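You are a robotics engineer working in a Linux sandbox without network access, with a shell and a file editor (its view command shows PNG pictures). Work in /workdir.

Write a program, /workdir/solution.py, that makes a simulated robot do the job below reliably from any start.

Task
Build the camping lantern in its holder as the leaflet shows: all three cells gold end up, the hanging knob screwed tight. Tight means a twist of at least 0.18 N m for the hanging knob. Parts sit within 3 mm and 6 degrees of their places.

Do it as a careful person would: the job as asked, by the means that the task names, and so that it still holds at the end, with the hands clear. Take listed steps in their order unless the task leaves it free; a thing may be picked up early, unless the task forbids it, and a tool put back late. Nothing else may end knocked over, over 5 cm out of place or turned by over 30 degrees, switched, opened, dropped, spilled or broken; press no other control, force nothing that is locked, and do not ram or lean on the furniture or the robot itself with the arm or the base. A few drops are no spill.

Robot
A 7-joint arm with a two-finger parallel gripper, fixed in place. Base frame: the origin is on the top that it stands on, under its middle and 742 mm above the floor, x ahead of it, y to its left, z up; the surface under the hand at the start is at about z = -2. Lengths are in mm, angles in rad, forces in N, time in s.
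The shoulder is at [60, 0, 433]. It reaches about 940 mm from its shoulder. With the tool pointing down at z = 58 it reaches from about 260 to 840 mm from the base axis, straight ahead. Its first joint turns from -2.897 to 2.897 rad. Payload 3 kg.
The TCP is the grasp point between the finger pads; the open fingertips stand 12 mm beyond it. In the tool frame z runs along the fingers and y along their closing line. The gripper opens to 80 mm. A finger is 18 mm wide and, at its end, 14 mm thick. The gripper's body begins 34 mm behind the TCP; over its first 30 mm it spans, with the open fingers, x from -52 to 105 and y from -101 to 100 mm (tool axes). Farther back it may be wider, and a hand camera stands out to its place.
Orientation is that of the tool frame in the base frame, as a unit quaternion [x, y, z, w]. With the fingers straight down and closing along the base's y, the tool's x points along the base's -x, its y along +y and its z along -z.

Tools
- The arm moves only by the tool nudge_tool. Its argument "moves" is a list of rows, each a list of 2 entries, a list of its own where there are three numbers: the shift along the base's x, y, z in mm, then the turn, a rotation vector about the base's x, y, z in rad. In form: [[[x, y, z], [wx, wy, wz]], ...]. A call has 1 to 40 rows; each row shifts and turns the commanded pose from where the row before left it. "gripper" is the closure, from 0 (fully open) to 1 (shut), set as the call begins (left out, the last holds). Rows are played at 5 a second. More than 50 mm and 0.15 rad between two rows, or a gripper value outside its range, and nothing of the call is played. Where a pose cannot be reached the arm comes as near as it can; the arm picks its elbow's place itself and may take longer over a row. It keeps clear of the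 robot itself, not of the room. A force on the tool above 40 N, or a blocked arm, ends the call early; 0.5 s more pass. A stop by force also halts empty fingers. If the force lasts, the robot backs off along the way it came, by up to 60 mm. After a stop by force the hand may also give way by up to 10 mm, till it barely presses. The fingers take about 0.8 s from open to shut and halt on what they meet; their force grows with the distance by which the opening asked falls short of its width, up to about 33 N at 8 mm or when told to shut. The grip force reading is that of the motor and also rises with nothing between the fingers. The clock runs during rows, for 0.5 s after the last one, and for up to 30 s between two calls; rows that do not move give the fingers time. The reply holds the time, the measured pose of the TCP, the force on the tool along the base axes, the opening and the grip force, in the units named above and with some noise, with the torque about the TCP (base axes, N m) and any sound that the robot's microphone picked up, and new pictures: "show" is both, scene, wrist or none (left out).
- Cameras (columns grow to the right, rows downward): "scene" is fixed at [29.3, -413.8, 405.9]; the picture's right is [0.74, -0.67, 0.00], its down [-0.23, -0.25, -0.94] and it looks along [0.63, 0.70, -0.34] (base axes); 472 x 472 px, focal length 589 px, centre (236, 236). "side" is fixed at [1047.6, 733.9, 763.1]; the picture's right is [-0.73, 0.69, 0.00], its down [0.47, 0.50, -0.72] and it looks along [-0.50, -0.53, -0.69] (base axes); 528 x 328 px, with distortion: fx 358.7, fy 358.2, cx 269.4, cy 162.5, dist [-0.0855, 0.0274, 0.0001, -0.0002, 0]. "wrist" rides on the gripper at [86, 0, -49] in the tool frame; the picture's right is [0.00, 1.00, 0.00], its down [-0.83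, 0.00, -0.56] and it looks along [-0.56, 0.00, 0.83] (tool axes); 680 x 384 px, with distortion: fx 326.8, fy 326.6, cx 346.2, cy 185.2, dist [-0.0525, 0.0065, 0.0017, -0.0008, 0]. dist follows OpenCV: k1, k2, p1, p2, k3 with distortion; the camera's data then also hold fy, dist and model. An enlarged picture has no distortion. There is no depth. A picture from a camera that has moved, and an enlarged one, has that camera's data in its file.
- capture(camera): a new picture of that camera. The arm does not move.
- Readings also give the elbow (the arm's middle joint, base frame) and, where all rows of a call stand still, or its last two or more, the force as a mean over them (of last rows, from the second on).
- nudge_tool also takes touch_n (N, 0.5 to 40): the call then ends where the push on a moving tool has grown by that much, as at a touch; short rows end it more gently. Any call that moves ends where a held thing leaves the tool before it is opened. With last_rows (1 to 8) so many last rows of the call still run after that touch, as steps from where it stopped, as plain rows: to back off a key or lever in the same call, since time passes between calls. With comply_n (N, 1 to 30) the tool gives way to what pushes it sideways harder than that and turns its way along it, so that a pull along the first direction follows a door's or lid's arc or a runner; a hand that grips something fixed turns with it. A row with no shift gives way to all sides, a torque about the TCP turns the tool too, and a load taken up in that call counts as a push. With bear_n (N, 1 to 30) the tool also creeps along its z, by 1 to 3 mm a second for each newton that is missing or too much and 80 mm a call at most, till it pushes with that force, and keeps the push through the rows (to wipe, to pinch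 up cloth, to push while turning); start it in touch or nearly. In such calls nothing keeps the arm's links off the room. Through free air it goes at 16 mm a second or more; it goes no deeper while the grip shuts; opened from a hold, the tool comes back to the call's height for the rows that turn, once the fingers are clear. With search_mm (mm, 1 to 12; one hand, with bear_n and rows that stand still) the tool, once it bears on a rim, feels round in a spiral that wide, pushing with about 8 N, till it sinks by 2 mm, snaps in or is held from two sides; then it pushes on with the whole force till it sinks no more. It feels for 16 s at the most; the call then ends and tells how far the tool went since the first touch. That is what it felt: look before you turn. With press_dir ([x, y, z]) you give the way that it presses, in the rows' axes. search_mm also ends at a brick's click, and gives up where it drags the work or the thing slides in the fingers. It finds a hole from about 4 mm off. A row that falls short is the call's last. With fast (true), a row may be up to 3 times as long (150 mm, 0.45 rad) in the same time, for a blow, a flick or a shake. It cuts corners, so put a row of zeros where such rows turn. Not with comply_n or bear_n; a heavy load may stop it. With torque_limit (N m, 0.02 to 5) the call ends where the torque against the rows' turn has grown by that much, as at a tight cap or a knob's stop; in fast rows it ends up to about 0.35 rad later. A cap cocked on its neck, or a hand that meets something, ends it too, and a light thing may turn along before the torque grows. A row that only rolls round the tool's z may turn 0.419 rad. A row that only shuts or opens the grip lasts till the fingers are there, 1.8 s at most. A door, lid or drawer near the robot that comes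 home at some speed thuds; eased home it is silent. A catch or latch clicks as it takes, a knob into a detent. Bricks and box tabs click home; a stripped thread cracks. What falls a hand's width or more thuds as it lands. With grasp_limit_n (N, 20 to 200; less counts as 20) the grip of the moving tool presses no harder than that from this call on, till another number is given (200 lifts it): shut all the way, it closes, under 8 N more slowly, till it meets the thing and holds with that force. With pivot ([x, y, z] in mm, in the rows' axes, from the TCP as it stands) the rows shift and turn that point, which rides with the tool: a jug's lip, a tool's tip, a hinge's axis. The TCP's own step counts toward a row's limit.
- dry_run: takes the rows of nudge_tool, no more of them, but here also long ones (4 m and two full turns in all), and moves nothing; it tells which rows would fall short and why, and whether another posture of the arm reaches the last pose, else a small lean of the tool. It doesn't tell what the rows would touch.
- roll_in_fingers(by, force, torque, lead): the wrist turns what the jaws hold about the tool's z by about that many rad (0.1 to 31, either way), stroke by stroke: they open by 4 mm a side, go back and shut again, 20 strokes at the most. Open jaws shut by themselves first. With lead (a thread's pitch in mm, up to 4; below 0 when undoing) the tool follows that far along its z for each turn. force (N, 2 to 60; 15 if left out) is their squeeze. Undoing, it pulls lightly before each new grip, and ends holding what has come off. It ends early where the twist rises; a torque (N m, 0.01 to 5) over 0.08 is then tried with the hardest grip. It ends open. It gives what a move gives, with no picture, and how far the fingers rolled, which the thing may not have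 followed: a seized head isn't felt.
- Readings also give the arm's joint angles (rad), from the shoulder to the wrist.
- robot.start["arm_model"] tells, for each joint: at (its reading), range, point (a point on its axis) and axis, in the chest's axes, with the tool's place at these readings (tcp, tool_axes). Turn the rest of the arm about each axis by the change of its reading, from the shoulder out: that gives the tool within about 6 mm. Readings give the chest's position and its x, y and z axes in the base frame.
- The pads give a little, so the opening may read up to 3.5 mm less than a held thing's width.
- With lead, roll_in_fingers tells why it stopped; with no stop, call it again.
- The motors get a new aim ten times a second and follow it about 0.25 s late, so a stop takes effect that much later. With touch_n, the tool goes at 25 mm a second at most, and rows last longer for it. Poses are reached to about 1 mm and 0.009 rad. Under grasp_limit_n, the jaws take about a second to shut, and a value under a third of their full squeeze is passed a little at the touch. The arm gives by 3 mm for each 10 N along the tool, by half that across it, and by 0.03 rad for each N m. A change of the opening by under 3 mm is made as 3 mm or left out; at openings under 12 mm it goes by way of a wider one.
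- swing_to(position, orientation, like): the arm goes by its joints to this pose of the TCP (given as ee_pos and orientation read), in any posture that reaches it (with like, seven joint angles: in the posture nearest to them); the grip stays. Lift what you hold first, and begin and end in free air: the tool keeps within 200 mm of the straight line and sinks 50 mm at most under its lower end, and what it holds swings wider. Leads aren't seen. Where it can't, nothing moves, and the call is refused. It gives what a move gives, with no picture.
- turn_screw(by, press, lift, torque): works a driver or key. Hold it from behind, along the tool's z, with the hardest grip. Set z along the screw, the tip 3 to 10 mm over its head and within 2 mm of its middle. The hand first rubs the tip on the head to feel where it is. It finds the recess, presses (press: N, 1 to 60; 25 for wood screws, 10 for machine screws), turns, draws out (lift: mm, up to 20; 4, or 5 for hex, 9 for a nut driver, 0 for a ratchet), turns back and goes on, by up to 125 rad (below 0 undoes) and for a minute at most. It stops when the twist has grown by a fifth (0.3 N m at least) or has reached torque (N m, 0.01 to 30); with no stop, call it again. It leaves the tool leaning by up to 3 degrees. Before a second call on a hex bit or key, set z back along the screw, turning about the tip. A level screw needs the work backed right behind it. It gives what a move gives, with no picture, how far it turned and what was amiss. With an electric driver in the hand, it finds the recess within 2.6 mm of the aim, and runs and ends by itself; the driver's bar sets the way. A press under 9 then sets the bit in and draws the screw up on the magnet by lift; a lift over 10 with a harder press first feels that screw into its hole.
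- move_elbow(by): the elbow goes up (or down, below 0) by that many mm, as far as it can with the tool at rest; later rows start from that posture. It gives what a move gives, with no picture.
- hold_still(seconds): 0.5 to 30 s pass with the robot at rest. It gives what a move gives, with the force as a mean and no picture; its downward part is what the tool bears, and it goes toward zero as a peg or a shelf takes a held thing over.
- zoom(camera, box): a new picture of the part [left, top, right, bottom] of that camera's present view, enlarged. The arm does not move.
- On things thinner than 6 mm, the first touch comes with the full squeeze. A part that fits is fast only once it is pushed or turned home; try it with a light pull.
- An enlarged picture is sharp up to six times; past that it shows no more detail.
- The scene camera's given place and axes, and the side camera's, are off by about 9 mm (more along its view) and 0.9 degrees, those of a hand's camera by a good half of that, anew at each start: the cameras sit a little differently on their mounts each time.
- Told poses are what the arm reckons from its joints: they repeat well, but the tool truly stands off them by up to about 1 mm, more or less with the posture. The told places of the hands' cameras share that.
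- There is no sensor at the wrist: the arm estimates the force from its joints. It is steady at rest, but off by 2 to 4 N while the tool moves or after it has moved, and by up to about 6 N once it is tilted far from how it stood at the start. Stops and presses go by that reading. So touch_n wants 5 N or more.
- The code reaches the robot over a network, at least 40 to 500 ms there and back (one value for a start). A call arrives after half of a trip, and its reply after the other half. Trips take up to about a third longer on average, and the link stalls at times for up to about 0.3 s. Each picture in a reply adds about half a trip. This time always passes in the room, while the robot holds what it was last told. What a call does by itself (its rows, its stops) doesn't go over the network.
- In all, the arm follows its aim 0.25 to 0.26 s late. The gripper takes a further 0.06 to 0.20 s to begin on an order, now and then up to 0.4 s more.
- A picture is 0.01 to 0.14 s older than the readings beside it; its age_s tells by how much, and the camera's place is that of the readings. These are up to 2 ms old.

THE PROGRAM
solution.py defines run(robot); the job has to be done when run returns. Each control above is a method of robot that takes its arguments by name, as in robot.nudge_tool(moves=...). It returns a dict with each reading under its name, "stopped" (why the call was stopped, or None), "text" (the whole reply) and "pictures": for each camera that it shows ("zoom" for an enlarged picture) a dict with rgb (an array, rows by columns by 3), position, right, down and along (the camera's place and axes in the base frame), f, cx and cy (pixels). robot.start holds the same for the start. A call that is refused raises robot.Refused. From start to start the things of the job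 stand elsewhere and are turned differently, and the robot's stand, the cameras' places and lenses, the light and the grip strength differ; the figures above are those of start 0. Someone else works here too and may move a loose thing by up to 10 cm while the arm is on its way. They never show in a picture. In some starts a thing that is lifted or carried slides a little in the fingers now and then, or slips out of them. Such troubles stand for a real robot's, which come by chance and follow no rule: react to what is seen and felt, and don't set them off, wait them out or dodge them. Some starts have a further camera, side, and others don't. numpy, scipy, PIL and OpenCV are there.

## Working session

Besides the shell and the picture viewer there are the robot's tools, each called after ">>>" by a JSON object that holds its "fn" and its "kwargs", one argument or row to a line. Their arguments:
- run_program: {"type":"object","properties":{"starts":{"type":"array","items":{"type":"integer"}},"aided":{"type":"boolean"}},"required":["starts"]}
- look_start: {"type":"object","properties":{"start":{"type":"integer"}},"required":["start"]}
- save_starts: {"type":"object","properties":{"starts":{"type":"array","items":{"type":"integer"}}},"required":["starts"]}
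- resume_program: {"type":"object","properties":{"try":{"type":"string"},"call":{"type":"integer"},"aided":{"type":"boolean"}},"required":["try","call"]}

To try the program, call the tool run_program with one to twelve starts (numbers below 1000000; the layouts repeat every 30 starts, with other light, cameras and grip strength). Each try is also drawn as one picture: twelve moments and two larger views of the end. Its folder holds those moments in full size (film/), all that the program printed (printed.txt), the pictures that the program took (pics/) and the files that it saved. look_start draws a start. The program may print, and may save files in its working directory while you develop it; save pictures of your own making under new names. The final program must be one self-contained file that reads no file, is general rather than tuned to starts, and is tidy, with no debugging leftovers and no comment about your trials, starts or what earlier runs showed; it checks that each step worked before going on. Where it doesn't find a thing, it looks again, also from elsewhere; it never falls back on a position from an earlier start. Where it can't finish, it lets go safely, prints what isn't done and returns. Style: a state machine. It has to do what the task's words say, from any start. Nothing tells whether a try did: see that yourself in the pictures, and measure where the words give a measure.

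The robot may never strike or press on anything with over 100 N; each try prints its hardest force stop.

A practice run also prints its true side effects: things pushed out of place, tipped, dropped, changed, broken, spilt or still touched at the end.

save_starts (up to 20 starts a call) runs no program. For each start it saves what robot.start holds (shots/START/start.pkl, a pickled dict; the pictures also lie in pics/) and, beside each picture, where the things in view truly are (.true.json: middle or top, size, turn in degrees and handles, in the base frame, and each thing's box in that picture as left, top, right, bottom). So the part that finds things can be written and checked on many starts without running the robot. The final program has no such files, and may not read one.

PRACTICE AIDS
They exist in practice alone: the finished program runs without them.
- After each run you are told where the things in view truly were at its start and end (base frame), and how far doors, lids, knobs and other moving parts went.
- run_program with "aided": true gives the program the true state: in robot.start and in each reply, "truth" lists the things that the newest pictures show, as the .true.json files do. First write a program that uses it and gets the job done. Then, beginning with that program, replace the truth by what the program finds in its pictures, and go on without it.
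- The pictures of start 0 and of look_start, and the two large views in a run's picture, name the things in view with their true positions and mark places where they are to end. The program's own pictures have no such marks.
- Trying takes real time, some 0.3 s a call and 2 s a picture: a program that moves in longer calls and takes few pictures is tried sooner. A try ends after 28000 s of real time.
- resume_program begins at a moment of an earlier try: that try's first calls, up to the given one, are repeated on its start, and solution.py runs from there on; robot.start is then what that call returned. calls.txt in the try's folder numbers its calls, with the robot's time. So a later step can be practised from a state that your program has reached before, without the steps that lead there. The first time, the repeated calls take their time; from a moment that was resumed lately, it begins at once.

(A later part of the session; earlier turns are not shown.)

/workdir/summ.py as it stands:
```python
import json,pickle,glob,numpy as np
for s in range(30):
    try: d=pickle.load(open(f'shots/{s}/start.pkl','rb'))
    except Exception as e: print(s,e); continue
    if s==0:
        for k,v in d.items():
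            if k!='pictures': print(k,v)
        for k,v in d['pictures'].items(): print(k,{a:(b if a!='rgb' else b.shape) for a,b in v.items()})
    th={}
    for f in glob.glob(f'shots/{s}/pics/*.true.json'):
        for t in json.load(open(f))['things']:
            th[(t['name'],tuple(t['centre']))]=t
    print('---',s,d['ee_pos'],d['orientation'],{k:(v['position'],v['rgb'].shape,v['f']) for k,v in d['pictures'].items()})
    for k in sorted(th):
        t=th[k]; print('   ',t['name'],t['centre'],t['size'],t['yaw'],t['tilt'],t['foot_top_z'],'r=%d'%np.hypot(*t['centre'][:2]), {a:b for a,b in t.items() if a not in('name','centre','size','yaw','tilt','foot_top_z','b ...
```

View /tmp/m_scene.png

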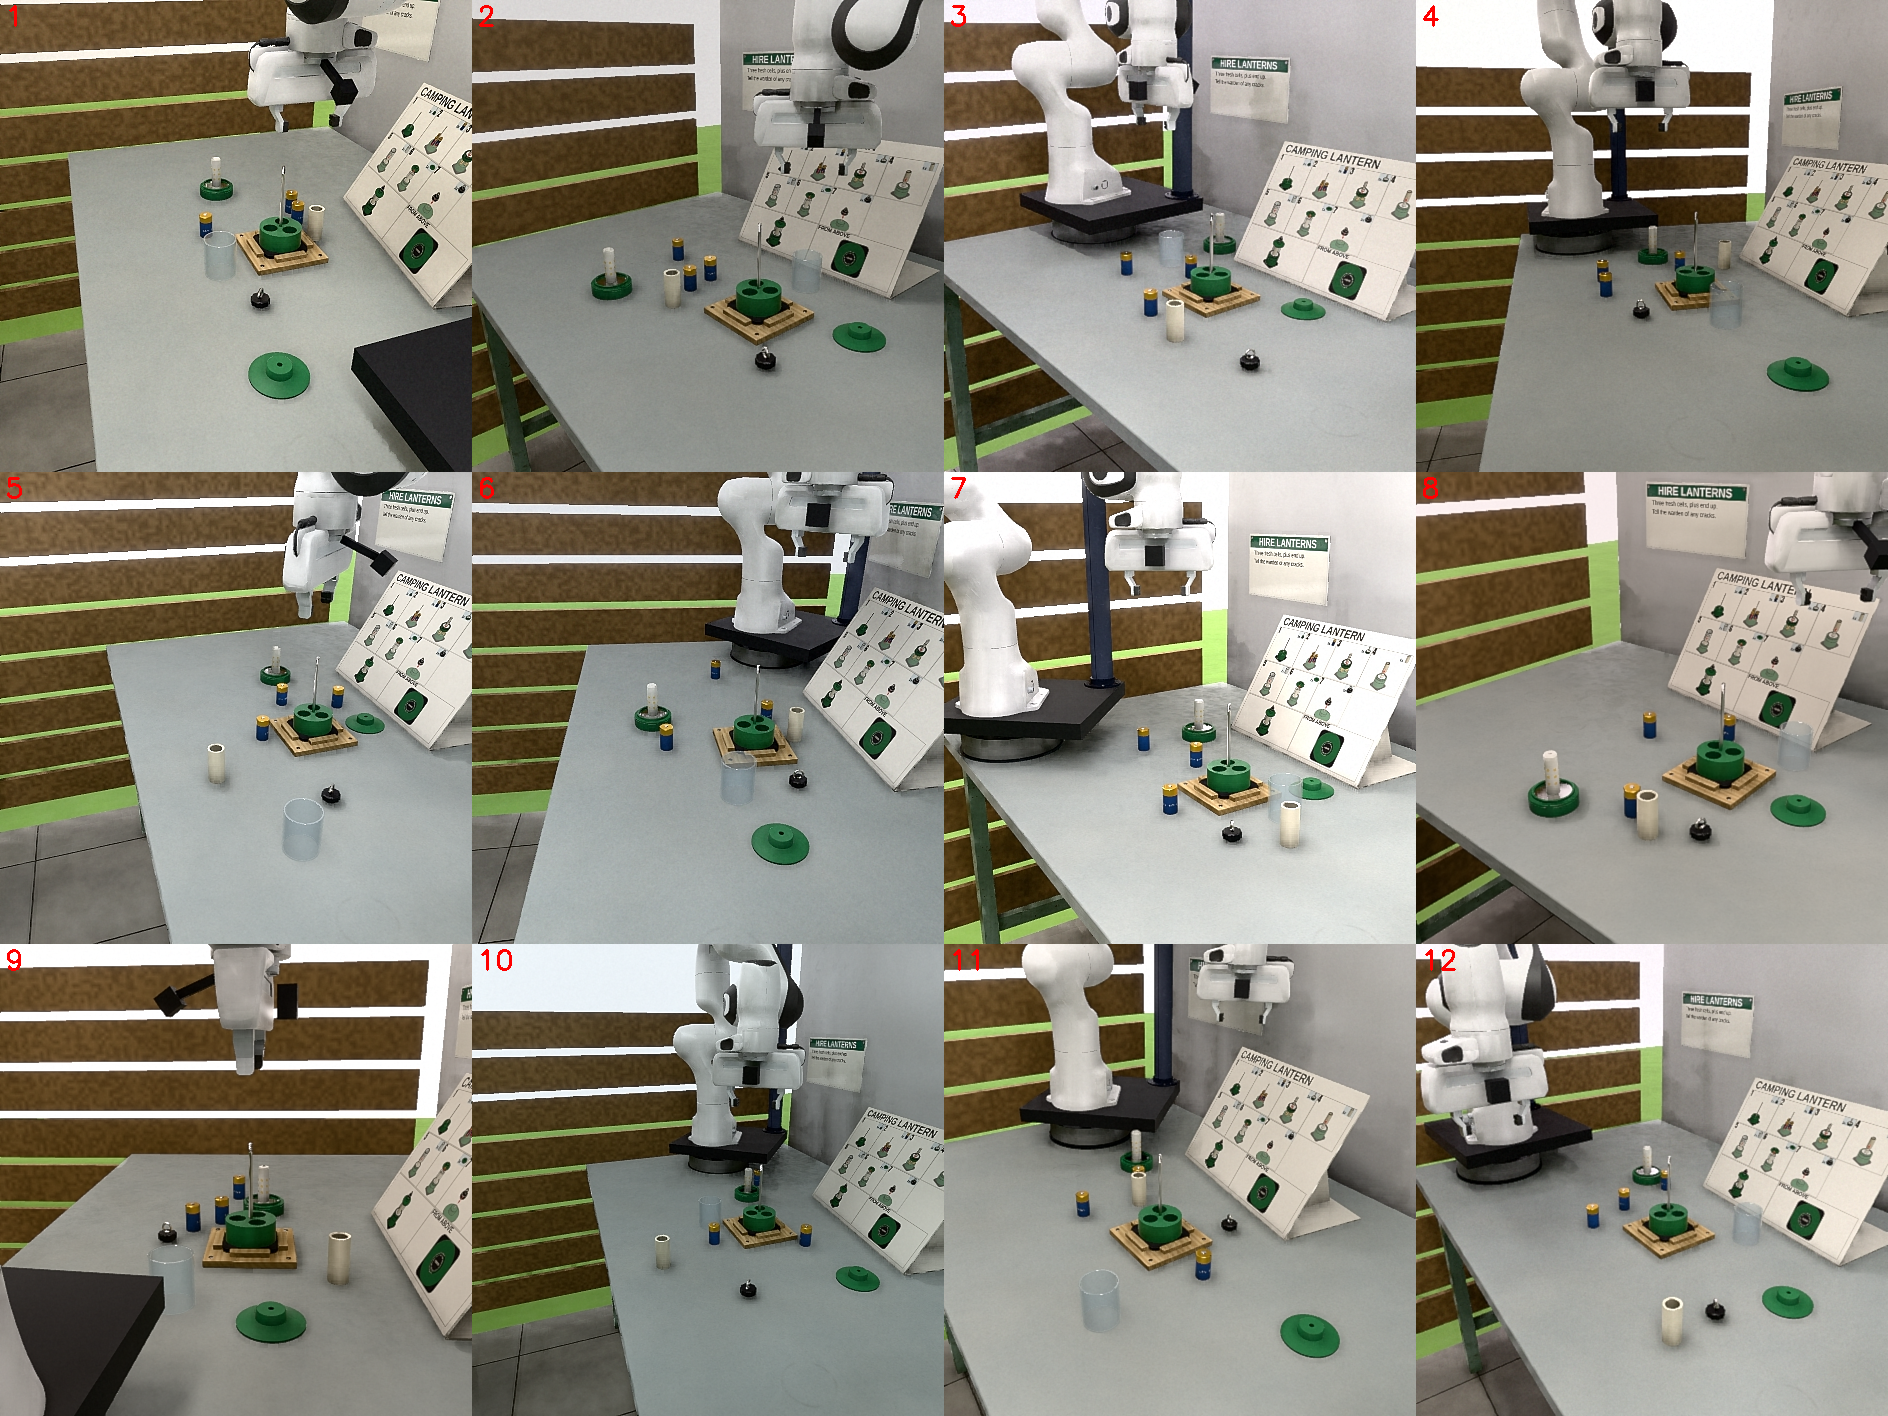

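View /tmp/m_wrist.png

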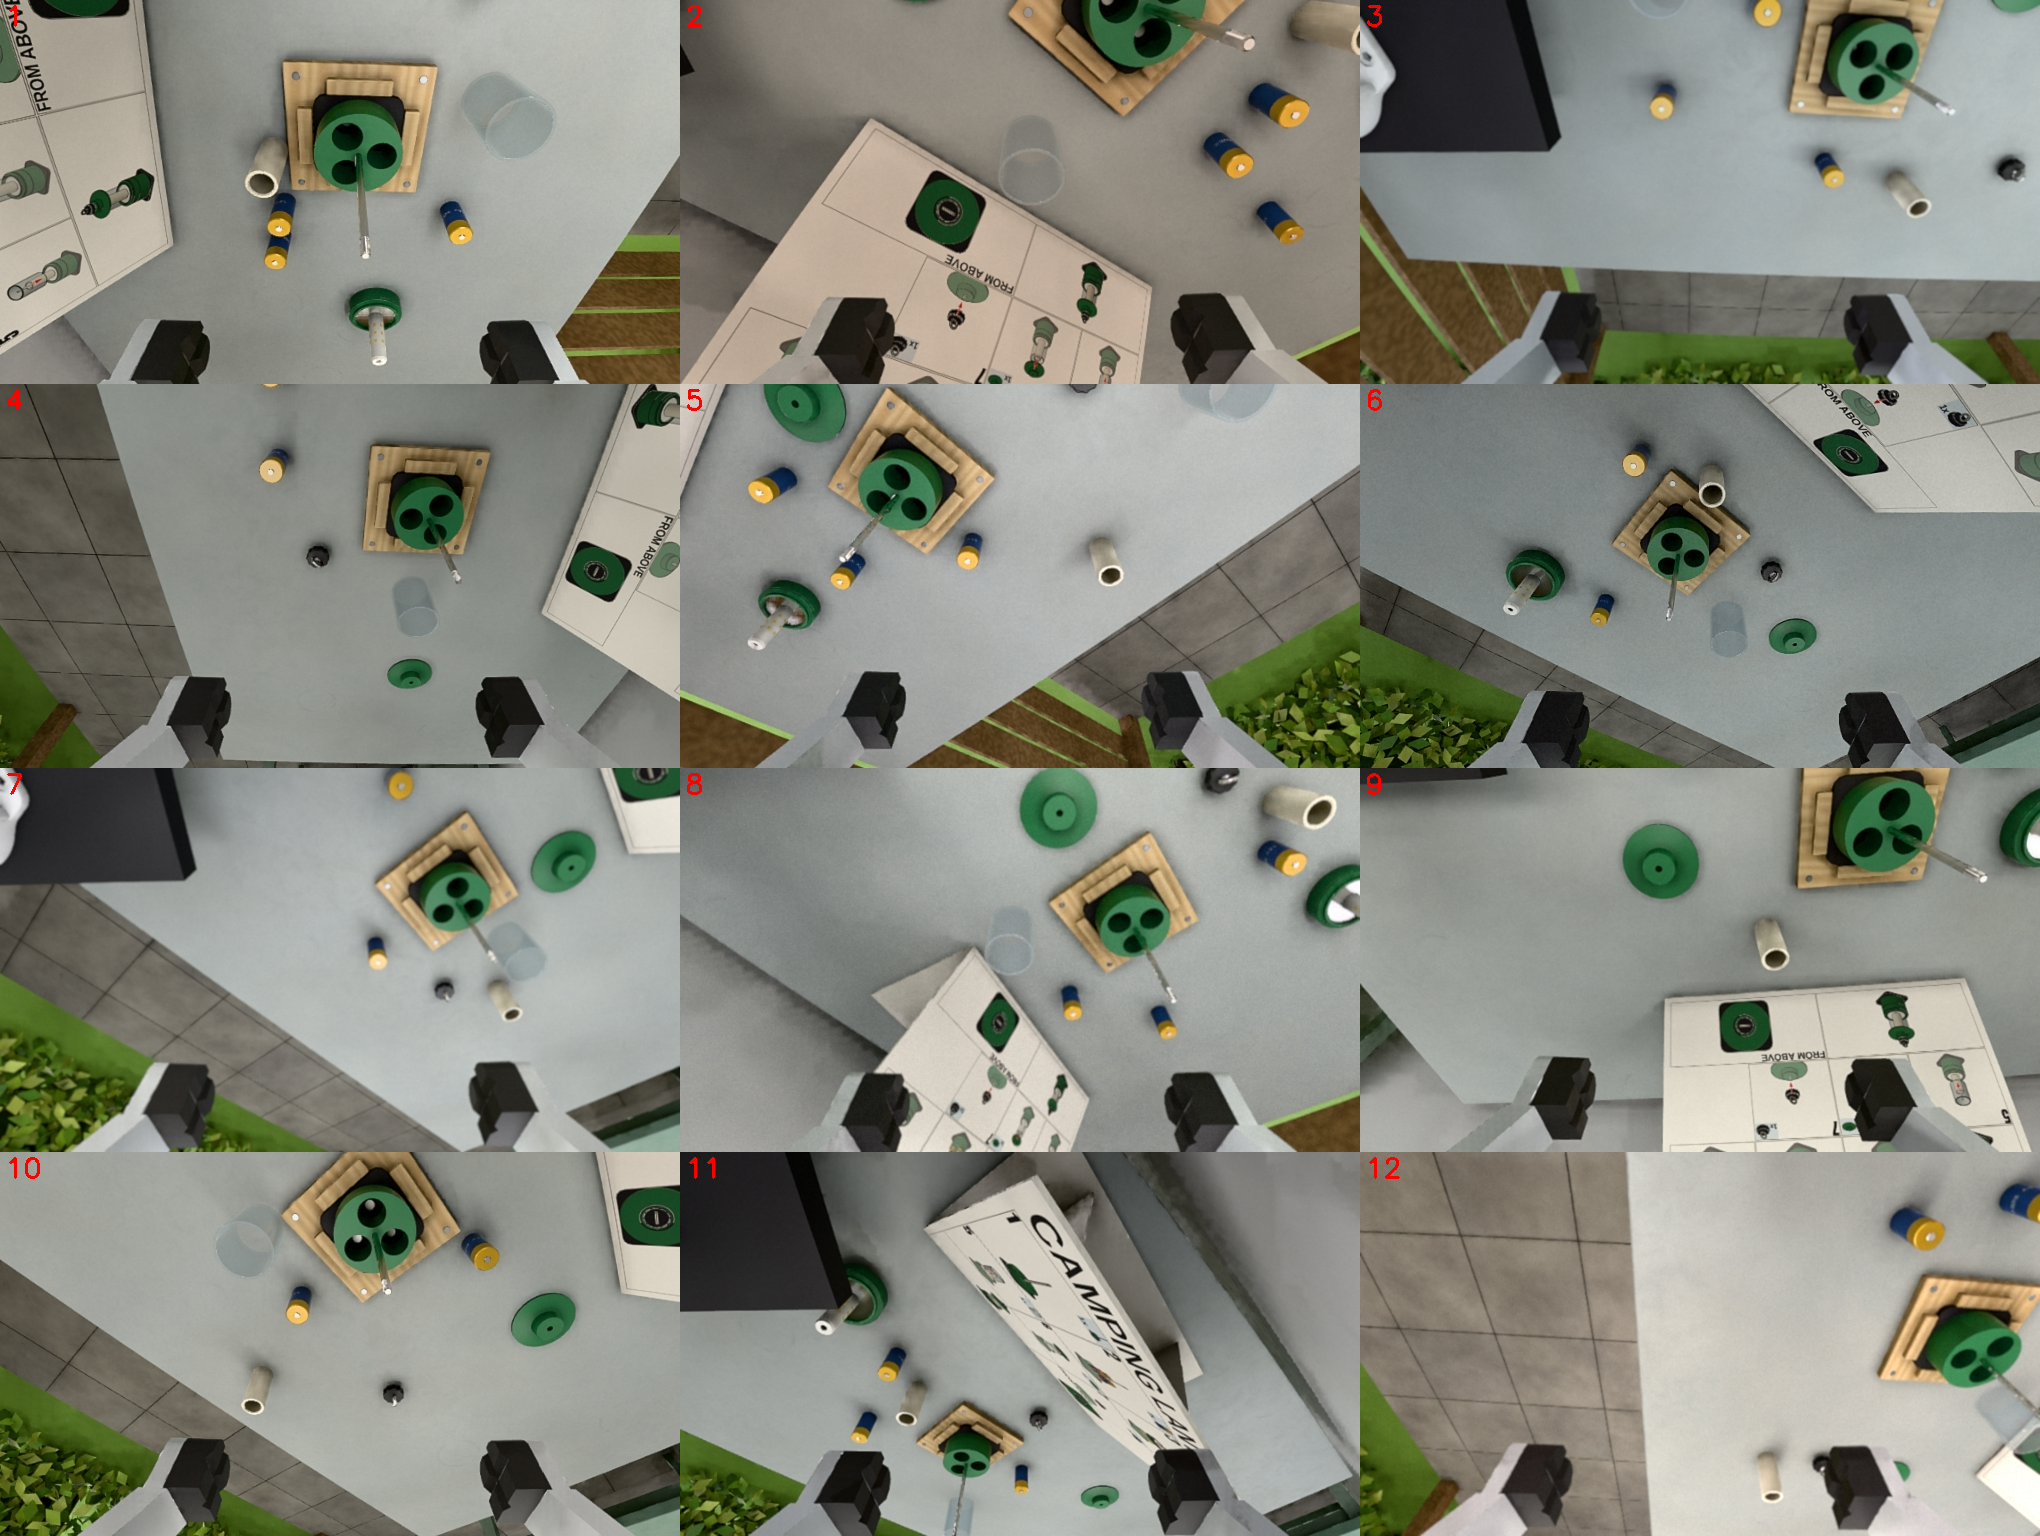

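```bash
cd /workdir && cat > solution.py <<'E'
import numpy as np
def run(robot):
    s=robot.start
    print(s.get('truth'))
    for box in ([290,135,472,317],[310,165,390,245],[380,170,460,250],[300,195,380,275],[360,205,460,305],[215,205,325,315],[245,205,305,265],[280,335,330,385],[330,280,390,340],[190,280,255,345],[255,45,355,145],[70,100,270,300]):
        r=robot.zoom(camera='scene',box=box)
    print({k:v for k,v in r.items() if k not in('pictures','truth')})
    print({k:(v if k!='rgb' else v.shape) for k,v in r['pictures']['zoom'].items()})
    r=robot.zoom(camera='wrist',box=[440,0,610,130])
    print({k:(v if k!='rgb' else v.shape) for k,v in r['pictures']['zoom'].items()})
    r=robot.zoom(camera='wrist',box=[0,0,680,384])
    print({k:(v if k!='rgb' else v.shape) for k,v in r['pictures']['zoom'].items()})
    r=robot.capture(camera='wrist')
    print({k:v for k,v in r.items() if k not in('pictures','truth')})
    r=robot.dry_run(moves=[[[0,500,-280],[0,0,0]]])
    print(r)
    r=robot.nudge_tool(moves=[[[0,0,10],[0,0,0]]])
    print(r)
E
```

```text
(no output)
```

>>> {"fn": "run_program", "kwargs": {
  "starts": [3],
  "aided": true
}}

```text
start 3: the program ran to its end; ended at 4 s after 17 calls; force stops 0; side effects: none; picture: runs/003_start3/film.png
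truly, at the start (base frame, mm): large cell middle [213.0, 532.0, 25.0], turned -5.0 degrees; large cell middle [123.0, 324.0, 25.0], turned 30.0 degrees; large cell middle [28.0, 431.0, 25.0], turned -59.0 degrees; lamp deck middle [-150.0, 330.0, 45.0], turned 175.0 degrees; diffuser tube middle [243.0, 641.0, 33.0], turned -21.0 degrees; lantern globe middle [3.0, 333.0, 35.0], turned 148.0 degrees; lantern hood middle [-17.0, 705.0, 10.0], turned -160.0 degrees; hanging knob middle [218.0, 796.0, 17.0], turned -14.0 degrees; lantern base middle [74.0, 545.0, 93.0], turned 88.0 degrees; lantern leaflet middle [-198.0, 631.0, 132.0], turned 87.0 degrees
truly, at the end (base frame, mm): large cell middle [213.0, 532.0, 25.0], turned -5.0 degrees; large cell middle [123.0, 324.0, 25.0], turned 30.0 degrees; large cell middle [28.0, 431.0, 25.0], turned -59.0 degrees; lamp deck middle [-150.0, 330.0, 45.0], turned 175.0 degrees; diffuser tube middle [243.0, 641.0, 33.0], turned -21.0 degrees; lantern globe middle [3.0, 333.0, 35.0], turned 148.0 degrees; lantern hood middle [-17.0, 705.0, 10.0], turned -160.0 degrees; hanging knob middle [218.0, 796.0, 17.0], turned -14.0 degrees; lantern base middle [74.0, 545.0, 93.0], turned 88.0 degrees
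'foot_top_z': [0.0, 34.0]}, {'name': 'lantern base', 'centre': [74.0, 545.0, 93.0], 'size': [86.0, 86.0, 163.0], 'yaw': 88.0, 'tilt': 0, 'foot_top_z': [12.0, 175.0]}, {'name': 'lantern leaflet', 'centre': [-198.0, 631.0, 132.0], 'size': [420.0, 193.0, 265.0], 'yaw': 87.0, 'tilt': 0, 'foot_top_z': [0.0, 265.0]}], 'pictures': {}}
{'stopped': None, 'text': "time: 4.3\nee_pos: [83.3, 382.3, 344.8]\norientation: [0.001, 1.0, 0.0, 0.0]\nft_force: [1.1, -2.7, -1.8]\ntorque: [0.11, 0.24, -0.24]\nfinger_gap: 80.0\ngrasp_force: 0.0\njoint angles: [1.283, -0.387, 0.236, 2.709, 0.122, 0.813, 1.419]\nelbow: [29.0, -37.9, 755.9]\njoints allow a turn about the tool's z of: [1.047, -5.934]\nchest position: [-0.0, -0.0, 433.1]\nchest axes: [[1.0, 0.0, 0.0], [0.0, 1.0, 0.0], [0.0, 0.0, 1.0]]", 'time': 4.3, 'ee_pos': [83.3, 382.3, 344.8], 'orientation': [0.001, 1.0, 0.0, 0.0], 'ft_force': [1.1, -2.7, -1.8], 'torque': [0.11, 0.24, -0.24], 'finger_gap': 80.0, 'grasp_force': 0.0, 'joint angles': [1.283, -0.387, 0.236, 2.709, 0.122, 0.813, 1.419], 'elbow': [29.0, -37.9, 755.9], "joints allow a turn about the tool's z of": [1.047, -5.934], 'chest position': [-0.0, -0.0, 433.1], 'chest axes': [[1.0, 0.0, 0.0], [0.0, 1.0, 0.0], [0.0, 0.0, 1.0]], 'truth': [{'name': 'large cell', 'centre': [213.0, 532.0, 25.0], 'size': [26.0, 26.0, 50.0], 'yaw': -5.0, 'tilt': 0, 'foot_top_z': [0.0, 50.0]}, {'name': 'large cell', 'centre': [123.0, 324.0, 25.0], 'size': [26.0, 26.0, 50.0], 'yaw': 30.0, 'tilt': 0, 'foot_top_z': [0.0, 50.0]}, {'name': 'large cell', 'centre': [28.0, 431.0, 25.0], 'size': [26.0, 26.0, 50.0], 'yaw': -59.0, 'tilt': 0, 'foot_top_z': [0.0, 50.0]}, {'name': 'lamp deck', 'centre': [-150.0, 330.0, 45.0], 'size': [80.0, 80.0, 90.0], 'yaw': 175.0, 'tilt': 0, 'foot_top_z': [0.0, 90.0]}, {'name': 'diffuser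 tube', 'centre': [243.0, 641.0, 33.0], 'size': [30.0, 30.0, 67.0], 'yaw': -21.0, 'tilt': 0, 'foot_top_z': [0.0, 67.0]}, {'name': 'lantern globe', 'centre': [3.0, 333.0, 35.0], 'size': [58.0, 58.0, 70.0], 'yaw': 148.0, 'tilt': 0, 'foot_top_z': [0.0, 70.0]}, {'name': 'lantern hood', 'centre': [-17.0, 705.0, 10.0], 'size': [84.0, 84.0, 20.0], 'yaw': -160.0, 'tilt': 0, 'foot_top_z': [0.0, 20.0]}, {'name': 'hanging knob', 'centre': [218.0, 796.0, 17.0], 'size': [31.0, 31.0, 34.0], 'yaw': -14.0, 'tilt': 0, 'foot_top_z': [0.0, 34.0]}, {'name': 'lantern base', 'centre': [74.0, 545.0, 93.0], 'size': [86.0, 86.0, 163.0], 'yaw': 88.0, 'tilt': 0, 'foot_top_z': [12.0, 175.0]}], 'pictures': {}}
```

```bash
cd /workdir; ls runs/003_start3 runs/003_start3/pics; cut -c1-900 runs/003_start3/printed.txt | tail -n +2; cat runs/003_start3/calls.txt | cut -c1-200
cat > tile.py <<'E'
import sys,cv2,numpy as np,os
def tile(files,out,cols=3,w=640):
    ims=[]
    for f in files:
        im=cv2.imread(f) if isinstance(f,str) else f
        im=cv2.resize(im,(w,int(im.shape[0]*w/im.shape[1])),interpolation=cv2.INTER_AREA if w<im.shape[1] else cv2.INTER_CUBIC)
        if isinstance(f,str): cv2.putText(im,os.path.basename(f),(3,16),0,0.5,(0,0,255),1)
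        ims.append(im)
    h=max(i.shape[0] for i in ims)
    ims=[np.pad(i,((0,h-i.shape[0]),(0,0),(0,0))) for i in ims]
    while len(ims)%cols: ims.append(np.zeros_like(ims[0]))
    cv2.imwrite(out,np.vstack([np.hstack(ims[i:i+cols]) for i in range(0,len(ims),cols)]))
if __name__=='__main__':
    tile(sys.argv[4:],sys.argv[1],int(sys.argv[2]),int(sys.argv[3]))
E
python3 tile.py /tmp/a.png 3 600 $(ls runs/003_start3/pics/*zoom*.png | head -6);python3 tile.py /tmp/b.png 3 500 $(ls runs/003_start3/pics/*zoom*.png | tail -n +7 | head -6)
```

```text
runs/003_start3:
calls.txt
film
film.png
pics
printed.txt
solution.py

runs/003_start3/pics:
000_scene.json
000_scene.png
000_side.json
000_side.png
000_wrist.json
000_wrist.png
001_zoom.json
001_zoom.png
002_zoom.json
002_zoom.png
003_zoom.json
003_zoom.png
004_zoom.json
004_zoom.png
005_zoom.json
005_zoom.png
006_zoom.json
006_zoom.png
007_zoom.json
007_zoom.png
008_zoom.json
008_zoom.png
009_zoom.json
009_zoom.png
010_zoom.json
010_zoom.png
011_zoom.json
011_zoom.png
012_zoom.json
012_zoom.png
013_zoom.json
013_zoom.png
014_zoom.json
014_zoom.png
015_wrist.json
015_wrist.png
{'stopped': None, 'text': '2.36 times; it has an f, cx and cy of its own', '2.36 times; it has an f, cx and cy of its own': ''}
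{'position': array([ 880.8, 1428.3,  506.5]), 'right': array([-0.7624,  0.6472,  0.    ]), 'down': array([ 0.193 ,  0.2274, -0.9545]), 'along': array([-0.6177, -0.7277, -0.2982]), 'f': 1530.2, 'cx': 391.8, 'cy': 321.0, 'age_s': 0.064, 'rgb': (472, 472, 3)}
{'position': array([ -2.2, 382.8, 383.9]), 'right': array([-2.e-04,  1.e+00, -1.e-04]), 'down': array([8.276e-01, 3.000e-04, 5.613e-01]), 'along': array([ 5.613e-01,  1.000e-04, -8.276e-01]), 'f': 894.0, 'cx': -170.7, 'cy': 537.1, 'age_s': 0.027, 'rgb': (385, 680, 3)}
{'position': array([ -2.2, 382.9, 383.9]), 'right': array([-2.e-04,  1.e+00, -1.e-04]), 'down': array([8.276e-01, 3.000e-04, 5.613e-01]), 'along': array([ 5.613e-01,  1.000e-04, -8.276e-01]), 'f': 303.8, 'cx': 345.5, 'cy': 186.7, 'age_s': 0.025, 'rgb': (385, 680, 3)}
{'stopped': None, 'text': 'taken', 'taken': ''}
{'stopped': None, 'text': 'would fall short: row 1 (row 1: the arm is stretched; short by 98.0 mm and 0.0 rad; no clear posture reaches the last pose from here)', 'would fall short': 'row 1 (row 1: the arm is stretched; short by 98.0 mm and 0.0 rad; no clear posture reaches the last pose from here)', 'truth': [{'name': 'large cell', 'centre': [213.0, 532.0, 25.0], 'size': [26.0, 26.0, 50.0], 'yaw': -5.0, 'tilt': 0, 'foot_top_z': [0.0, 50.0]}, {'name': 'large cell', 'centre': [123.0, 324.0, 25.0], 'size': [26.0, 26.0, 50.0], 'yaw': 30.0, 'tilt': 0, 'foot_top_z': [0.0, 50.0]}, {'name': 'large cell', 'centre': [28.0, 431.0, 25.0], 'size': [26.0, 26.0, 50.0], 'yaw': -59.0, 'tilt': 0, 'foot_top_z': [0.0, 50.0]}, {'name': 'lamp deck', 'centre': [-150.0, 330.0, 45.0], 'size': [80.0, 80.0, 90.0], 'yaw': 175.0, 'tilt': 0, 'foot_top_z': [0.0, 90.0]}, {'name': 'diffuser tube', 'centre': [243.0, 641
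{'stopped': None, 'text': "time: 4.3\nee_pos: [83.3, 382.3, 344.8]\norientation: [0.001, 1.0, 0.0, 0.0]\nft_force: [1.1, -2.7, -1.8]\ntorque: [0.11, 0.24, -0.24]\nfinger_gap: 80.0\ngrasp_force: 0.0\njoint angles: [1.283, -0.387, 0.236, 2.709, 0.122, 0.813, 1.419]\nelbow: [29.0, -37.9, 755.9]\njoints allow a turn about the tool's z of: [1.047, -5.934]\nchest position: [-0.0, -0.0, 433.1]\nchest axes: [[1.0, 0.0, 0.0], [0.0, 1.0, 0.0], [0.0, 0.0, 1.0]]", 'time': 4.3, 'ee_pos': [83.3, 382.3, 344.8], 'orientation': [0.001, 1.0, 0.0, 0.0], 'ft_force': [1.1, -2.7, -1.8], 'torque': [0.11, 0.24, -0.24], 'finger_gap': 80.0, 'grasp_force': 0.0, 'joint angles': [1.283, -0.387, 0.236, 2.709, 0.122, 0.813, 1.419], 'elbow': [29.0, -37.9, 755.9], "joints allow a turn about the tool's z of": [1.047, -5.934], 'chest position': [-0.0, -0.0, 433.1], 'chest axes': [[1.0, 0.0, 0.0], [0.0, 1.0, 0.0], [0.0, 0.
1 0.1 s zoom
2 0.3 s zoom
3 0.5 s zoom
4 0.8 s zoom
5 1.0 s zoom
6 1.2 s zoom
7 1.4 s zoom
8 1.6 s zoom
9 1.8 s zoom
10 2.0 s zoom
11 2.2 s zoom
12 2.5 s zoom
13 2.8 s zoom
14 3.0 s zoom
15 3.3 s capture
16 3.5 s dry_run
17 4.3 s nudge_tool
```

View /tmp/a.png

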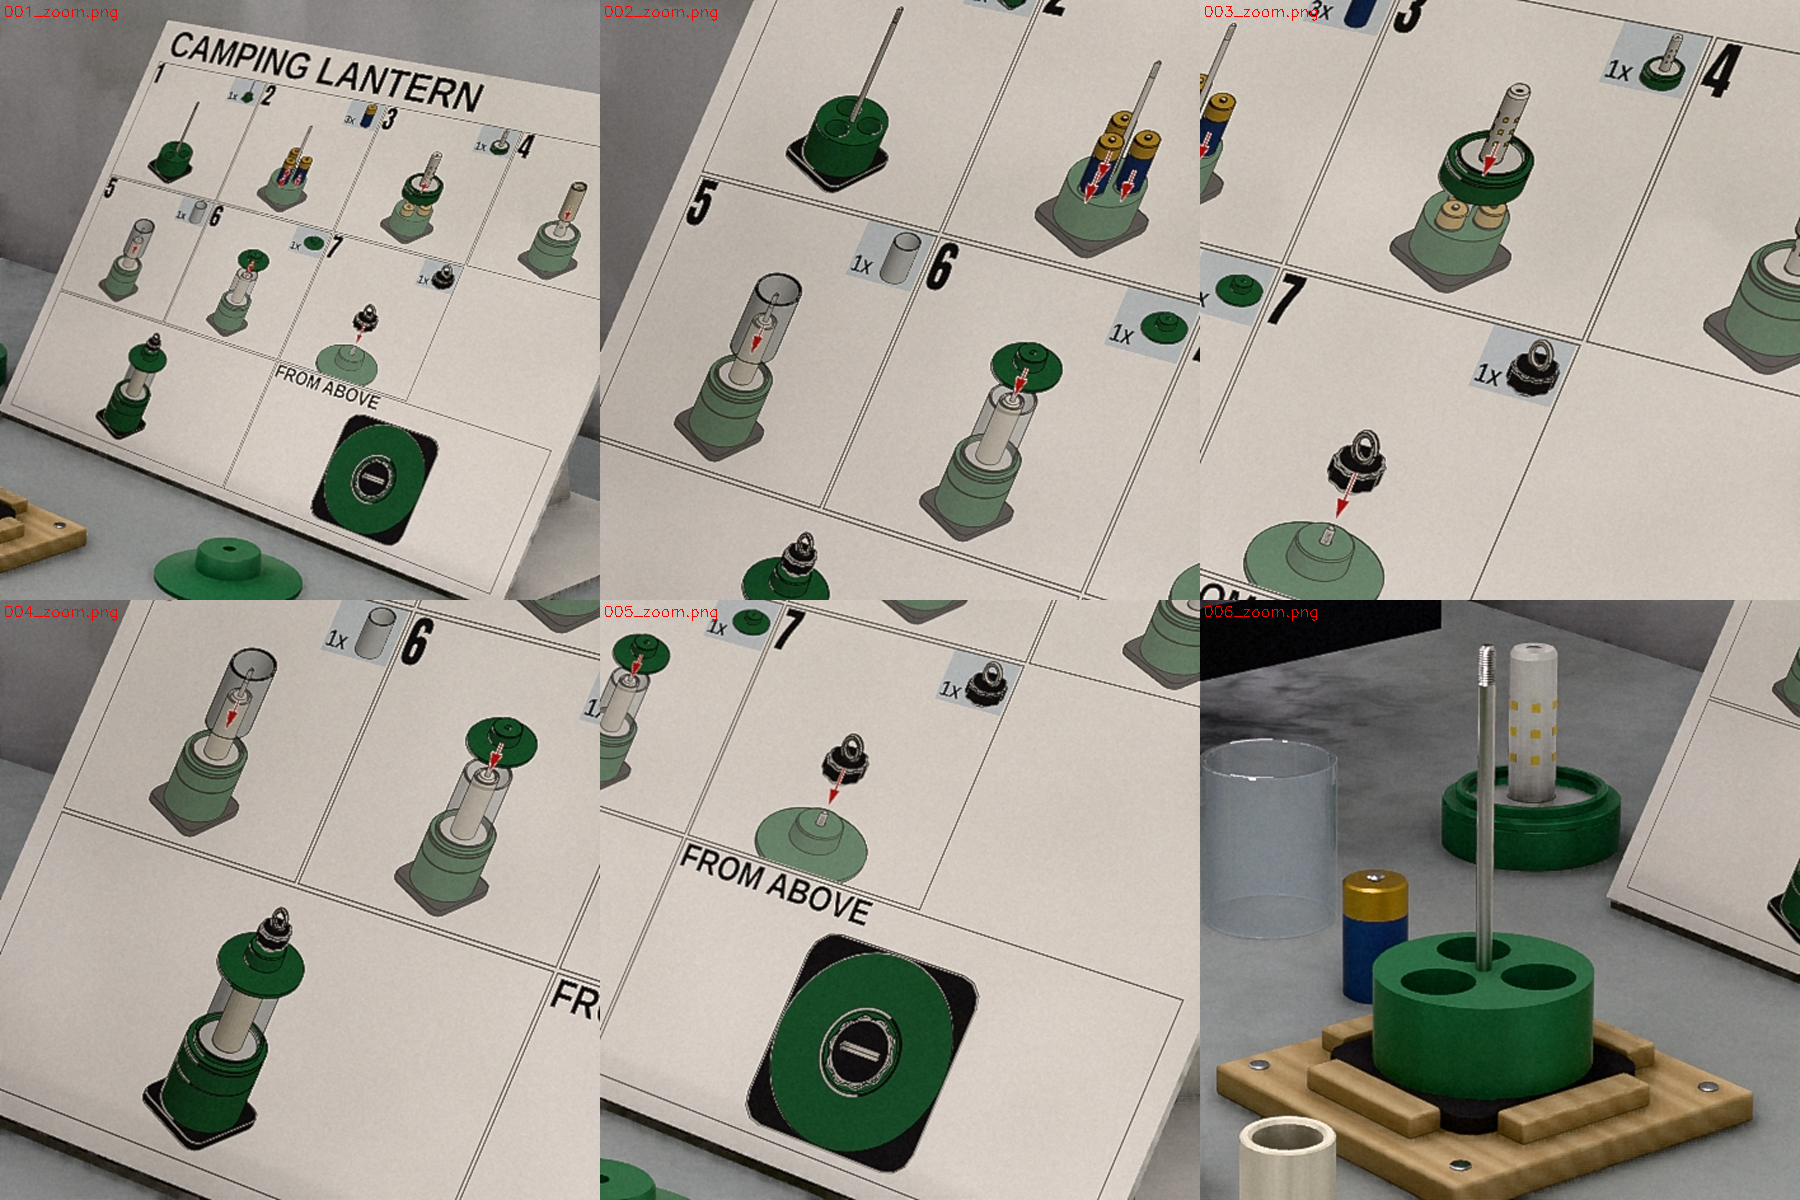

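View /tmp/b.png

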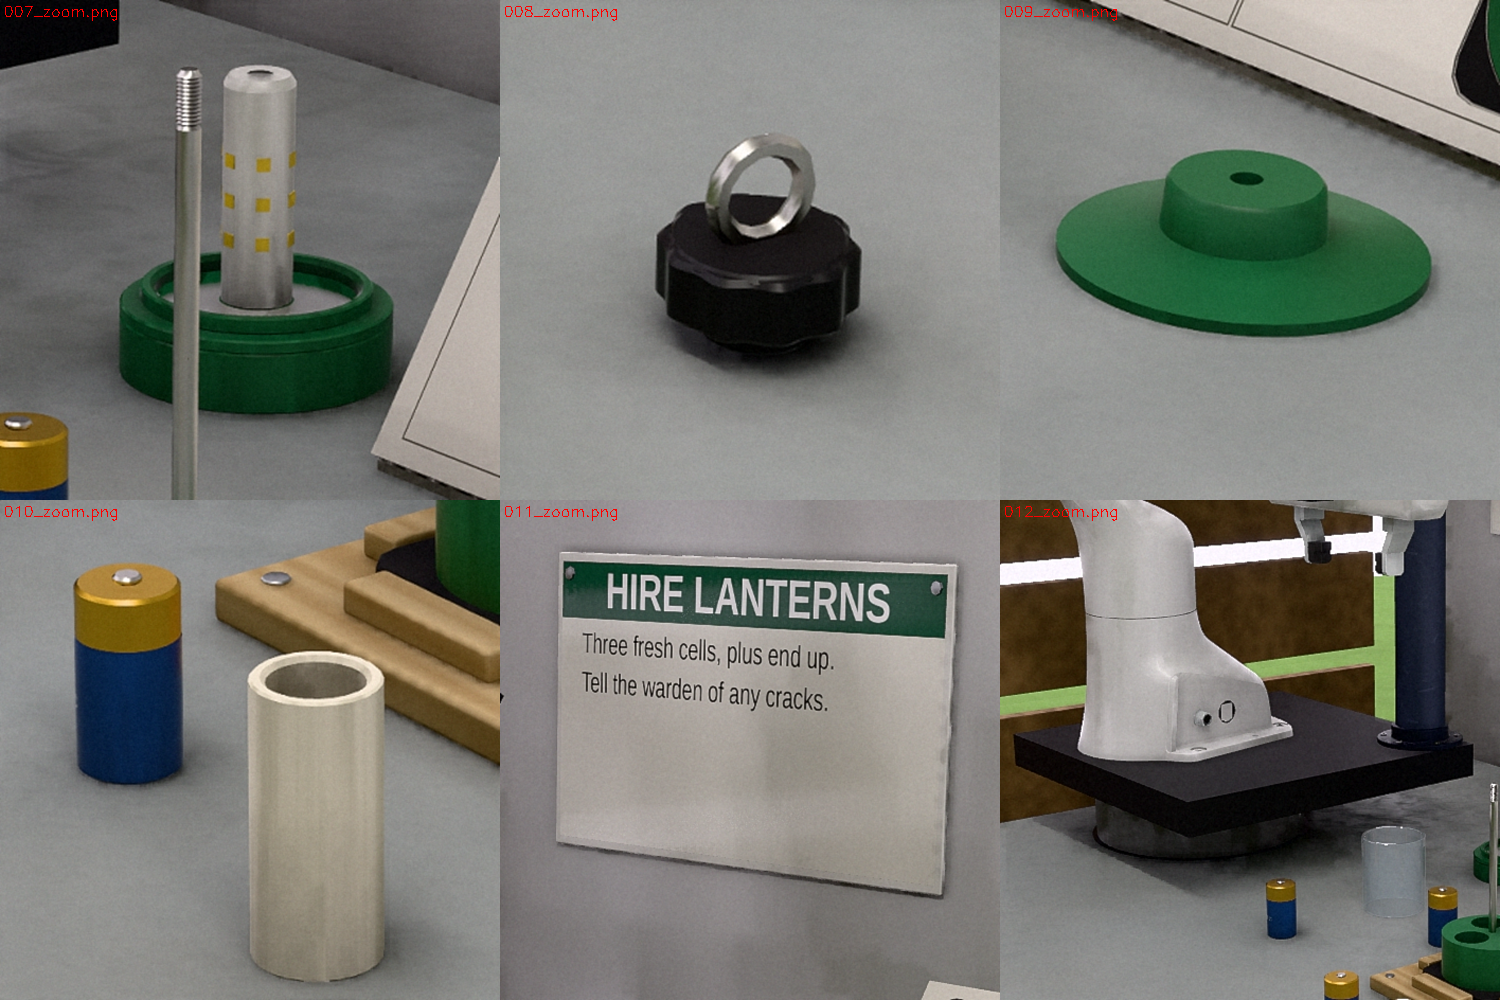

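```bash
cd /workdir
cat > x0.py <<'E'
import numpy as np, pickle
from scipy.spatial.transform import Rotation as Rot
def unit(v): return np.asarray(v,float)/np.linalg.norm(v)
def tool_rot(az,tilt):
    """camera on the side opposite to az; fingers lean toward az by tilt"""
    return (Rot.from_euler('z',az)*Rot.from_euler('y',np.pi-tilt)).as_matrix()
CAM=np.array([86.,0,-49]); ALONG=unit([-0.5616,0,0.8274])
class A:
    def __init__(s,robot):
        s.r=robot; s.log=[]; s.take(robot.start)
    def take(s,r):
        s.last=r; s.p=np.array(r['ee_pos']); s.R=Rot.from_quat(r['orientation']).as_matrix(); s.q=np.array(r['joint angles']); return r
    def rows(s,p,R,step=45,turn=0.14):
        d=np.array(p)-s.p; w=Rot.from_matrix(R@s.R.T).as_rotvec()
        n=int(max(1,np.ceil(np.linalg.norm(d)/step),np.ceil(np.linalg.norm(w)/turn)))
        return [[(d/n).tolist(),(w/n).tolist()]]*n
    def go(s,p,R=None,step=45,**k):
        R=s.R if R is None else R
        r=s.take(s.r.nudge_tool(moves=s.rows(p,R,step),**k))
        print('go',np.round(p,1),'err',np.round(s.p-p,1),np.round(Rot.from_matrix(s.R@R.T).as_rotvec(),3),'q',s.q.round(2),'F',r['ft_force'],'gap',r['finger_gap'],r['grasp_force'],'t',r['time'],r['stopped'] or '')
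        return r
    def zoom(s,cam,pt,half,ref=None):
        if cam=='wrist':
            c=s.R.T@(np.array(pt)-s.p)-CAM
            v=np.array([c[1],c@np.array([-0.8274,0,-0.5616]),c@ALONG]); f,cx,cy,W,H=326.8,346.2,185.2,680,384
        else:
            P=s.r.start['pictures'][cam]; c=np.array(pt)-P['position']
            v=np.array([c@P['right'],c@P['down'],c@P['along']]); f,cx,cy=P['f'],P['cx'],P['cy']; H,W=P['rgb'].shape[:2]
        u,w=cx+f*v[0]/v[2],cy+f*v[1]/v[2]; h=f*half/v[2]
        r=s.r.zoom(camera=cam,box=[int(max(0,u-h)),int(max(0,w-h)),int(min(W,u+h)),int(min(H,w+h))])
        return r['pictures']['zoom']
    def view(s,pt,az,tilt,dist):
        R=tool_rot(az,tilt); p=np.array(pt)-R@(ALONG*dist+CAM)
        s.go(p,R)
def truth(robot,name): return [np.array(t['centre']) for t in robot.start['truth'] if t['name']==name]
E
cat x0.py - > solution.py <<'E'
def run(robot):
    a=A(robot)
    P=robot.start['pictures']['scene']
    p=np.array([330,260,230.])
    d=p-P['position']; az=np.arctan2(d[1],d[0])
    for k,(az2,t) in enumerate([(az-np.pi/2,0),(az,0),(az+np.pi/2,0),(az+np.pi*0.99,0)]):
        R=tool_rot(az2,t)
        a.go(p,R); a.go(p,R)
        print(a.last['text'])
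        a.take(robot.hold_still(seconds=1)); print(a.p,a.last['orientation'],a.last['ft_force'])
        a.zoom('scene',p+[0,0,50],125)
        if k<2: a.zoom('scene',p+[0,0,15],45)
    b=truth(robot,'lantern base')[0]; b[2]=60
    a.go(p+[0,0,100],tool_rot(az+np.pi/2,0))
    az=np.arctan2(b[1],b[0]-60)
    for daz,t,dist in [(np.pi/2,-0.2,300),(np.pi,-0.2,300),(np.pi/2,0.1,280),(0,-0.5,300),(0,0.1,280),(-np.pi/2,-0.2,300)]:
        a.view(b,az+daz,t,dist)
        a.take(robot.hold_still(seconds=0.5))
        robot.capture(camera='wrist')
        a.zoom('wrist',b+[0,0,20],95)
E
```

```text
(no output)
```

>>> {"fn": "run_program", "kwargs": {
  "starts": [9],
  "aided": true
}}

```text
start 9: the program ran to its end; ended at 46 s after 43 calls; force stops 0; side effects: none; picture: runs/004_start9/film.png
truly, at the start (base frame, mm): large cell middle [80.0, 612.0, 21.0], turned 117.0 degrees; large cell middle [134.0, 807.0, 21.0], turned -54.0 degrees; large cell middle [124.0, 655.0, 21.0], turned 108.0 degrees; lamp deck middle [193.0, 727.0, 41.0], turned 12.0 degrees; diffuser tube middle [326.0, 446.0, 29.0], turned -133.0 degrees; lantern globe middle [115.0, 351.0, 31.0], turned -163.0 degrees; lantern hood middle [243.0, 321.0, 6.0], turned 74.0 degrees; hanging knob middle [49.0, 555.0, 13.0], turned 163.0 degrees; lantern base middle [192.0, 536.0, 89.0], turned -85.0 degrees; lantern leaflet middle [514.0, 531.0, 128.0], turned -85.0 degrees
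truly, at the end (base frame, mm): large cell middle [80.0, 612.0, 21.0], turned 117.0 degrees; large cell middle [134.0, 807.0, 21.0], turned -54.0 degrees; large cell middle [124.0, 655.0, 21.0], turned 108.0 degrees; lamp deck middle [193.0, 727.0, 41.0], turned 12.0 degrees; diffuser tube middle [326.0, 446.0, 29.0], turned -133.0 degrees; lantern globe middle [115.0, 351.0, 31.0], turned -163.0 degrees; lantern hood middle [243.0, 321.0, 6.0], turned 74.0 degrees; hanging knob middle [49.0, 555.0, 13.0], turned 163.0 degrees; lantern base middle [192.0, 536.0, 89.0], turned -85.0 degrees; lantern leaflet middle [514.0, 531.0, 128.0], turned -85.0 degrees
go [330. 260. 230.] err [ 0.4 -0.1  0.2] [ 0.     0.002 -0.001] q [ 1.1  -0.09 -0.35  2.81 -0.07  0.42 -2.27] F [-0.5, -1.0, -0.7] gap 79.9 0.2 t 13.3 
time: 13.3
ee_pos: [330.4, 259.9, 230.2]
orientation: [1.0, -0.028, -0.001, 0.0]
ft_force: [-0.5, -1.0, -0.7]
torque: [-0.02, -0.14, 0.03]
finger_gap: 79.9
grasp_force: 0.2
joint angles: [1.096, -0.089, -0.347, 2.806, -0.072, 0.419, -2.271]
elbow: [107.9, 31.0, 754.9]
joints allow a turn about the tool's z of: [4.363, -1.396]
chest position: [-0.1, 0.2, 433.1]
chest axes: [[1.0, 0.0, 0.0], [0.0, 1.0, 0.0], [0.0, 0.0, 1.0]]
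[330.3 259.9 230.2] [1.0, -0.028, -0.001, 0.0] [-0.3, -1.1, -0.7]
go [330. 260. 230.] err [0.3 0.4 0.1] [ 0.001  0.001 -0.   ] q [ 1.76 -0.16 -1.06  2.8  -0.32  0.44 -3.64] F [1.0, 0.4, -2.0] gap 79.9 0.0 t 18.1 
go [330. 260. 230.] err [0.4 0.3 0. ] [ 0.004  0.001 -0.004] q [ 1.76 -0.15 -1.06  2.8  -0.31  0.44 -3.64] F [1.1, 0.3, -1.8] gap 79.9 0.1 t 18.9 
time: 18.9
ee_pos: [330.4, 260.3, 230.0]
orientation: [0.738, 0.674, 0.001, -0.002]
ft_force: [1.1, 0.3, -1.8]
torque: [-0.02, 0.04, 0.21]
finger_gap: 79.9
grasp_force: 0.1
joint angles: [1.756, -0.154, -1.061, 2.798, -0.312, 0.438, -3.637]
elbow: [132.1, 5.1, 750.9]
joints allow a turn about the tool's z of: [5.76, -0.524]
chest position: [-0.1, 0.2, 433.1]
chest axes: [[1.0, 0.0, 0.0], [0.0, 1.0, 0.0], [0.0, 0.0, 1.0]]
[330.4 260.3 230.1] [0.738, 0.674, 0.001, -0.002] [1.1, 0.3, -1.9]
go [330. 260. 330.] err [ 0.2 -0.4 -0.1] [0.002 0.002 0.003] q [ 1.32 -0.44 -0.59  2.74 -0.33  0.8  -2.08] F [-0.8, 0.2, -3.0] gap 79.9 0.1 t 23.3 
go [232.1 526.1 271.6] err [-0.9  0.7 -0.1] [-0.008 -0.001 -0.005] q [ 1.62  0.26 -0.32  2.2  -0.19  0.7  -1.45] F [0.3, -1.9, -0.9] gap 79.9 0.0 t 25.2 
go [201.9 576.1 271.6] err [ 0.5 -0.2 -0.3] [-0.003 -0.002  0.008] q [ 1.28  0.29  0.05  2.21 -0.03  0.45 -3.13] F [-0.2, -0.9, -0.2] gap 79.9 0.1 t 29.5 
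go [278.5 514.7 234.6] err [ 0.5 -0.6  0.2] [ 0.001 -0.003 -0.008] q [ 1.32  0.34 -0.16  2.17  0.24  0.66 -1.92] F [-0.2, -0.4, 0.5] gap 79.9 0.1 t 33.8 
go [197.5 558.5 274.4] err [-1.1  0.7 -0.1] [ 0.004 -0.004 -0.002] q [ 1.68  0.6  -0.42  1.64  0.2   1.46 -0.13] F [0.5, -1.2, -3.0] gap 79.9 0.1 t 38.0 
go [170.7 449.5 234.6] err [ 0.3 -0.2 -0. ] [0.001 0.002 0.   ] q [ 1.83  0.1  -0.48  2.59  0.13  0.36 -0.1 ] F [0.8, 1.2, -1.2] gap 79.9 0.0 t 40.9 
go [151.9 545.9 271.6] err [-0.3 -0.8 -0.1] [-0.005 -0.004 -0.004] q [ 1.94  0.29 -0.58  2.19  0.52  0.77  1.23] F [-1.7, -0.2, 0.4] gap 79.9 0.1 t 45.1
```

```bash
cd /workdir; grep -e '^go' runs/004_start9/printed.txt | head -6; R=runs/004_start9/pics; python3 tile.py /tmp/a.png 3 600 $(ls $R/*zoom*.png | head -6);python3 tile.py /tmp/b.png 3 600 $(ls $R/*zoom*.png | tail -n +7 | head -6); cat $(ls $R/*zoom*.json | head -2)
```

```text
go [330. 260. 230.] err [ 0.1 -0.5 -0.5] [0.    0.002 0.001] q [ 0.94 -0.08 -0.18  2.81 -0.04  0.42  0.84] F [-1.3, 1.1, -0.9] gap 79.9 0.0 t 1.6 
go [330. 260. 230.] err [0.  0.8 0.3] [0.    0.    0.001] q [ 0.94 -0.09 -0.18  2.81 -0.04  0.42  0.85] F [-0.6, -0.1, -0.5] gap 79.9 0.0 t 2.4 
go [330. 260. 230.] err [-0.6 -0.3 -0.1] [ 0.004  0.001 -0.002] q [ 1.02 -0.09 -0.26  2.81 -0.05  0.41 -0.72] F [-0.8, -0.3, -1.5] gap 79.9 0.0 t 7.1 
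go [330. 260. 230.] err [0.7 0.  0.2] [-0.006  0.    -0.003] q [ 1.01 -0.08 -0.26  2.8  -0.06  0.42 -0.7 ] F [-0.7, 0.0, -1.2] gap 79.9 0.1 t 7.8 
go [330. 260. 230.] err [-0.9 -0.4  0.4] [0.    0.002 0.011] q [ 1.1  -0.09 -0.35  2.81 -0.07  0.42 -2.28] F [0.0, 0.2, -1.3] gap 79.9 0.2 t 12.6 
go [330. 260. 230.] err [ 0.4 -0.1  0.2] [ 0.     0.002 -0.001] q [ 1.1  -0.09 -0.35  2.81 -0.07  0.42 -2.27] F [-0.5, -1.0, -0.7] gap 79.9 0.2 t 13.3 
{"position": [302.3, -246.0, 321.8], "right": [0.9869, 0.1613, 0.0], "down": [0.0426, -0.2606, -0.9645], "along": [-0.1556, 0.9519, -0.264], "f": 921.2, "cx": 48.5, "cy": 407.4, "age_s": 0.063}{"position": [302.3, -246.0, 321.8], "right": [0.9869, 0.1613, 0.0], "down": [0.0426, -0.2606, -0.9645], "along": [-0.1556, 0.9519, -0.264], "f": 2605.0, "cx": -329.9, "cy": 532.9, "age_s": 0.087}
```

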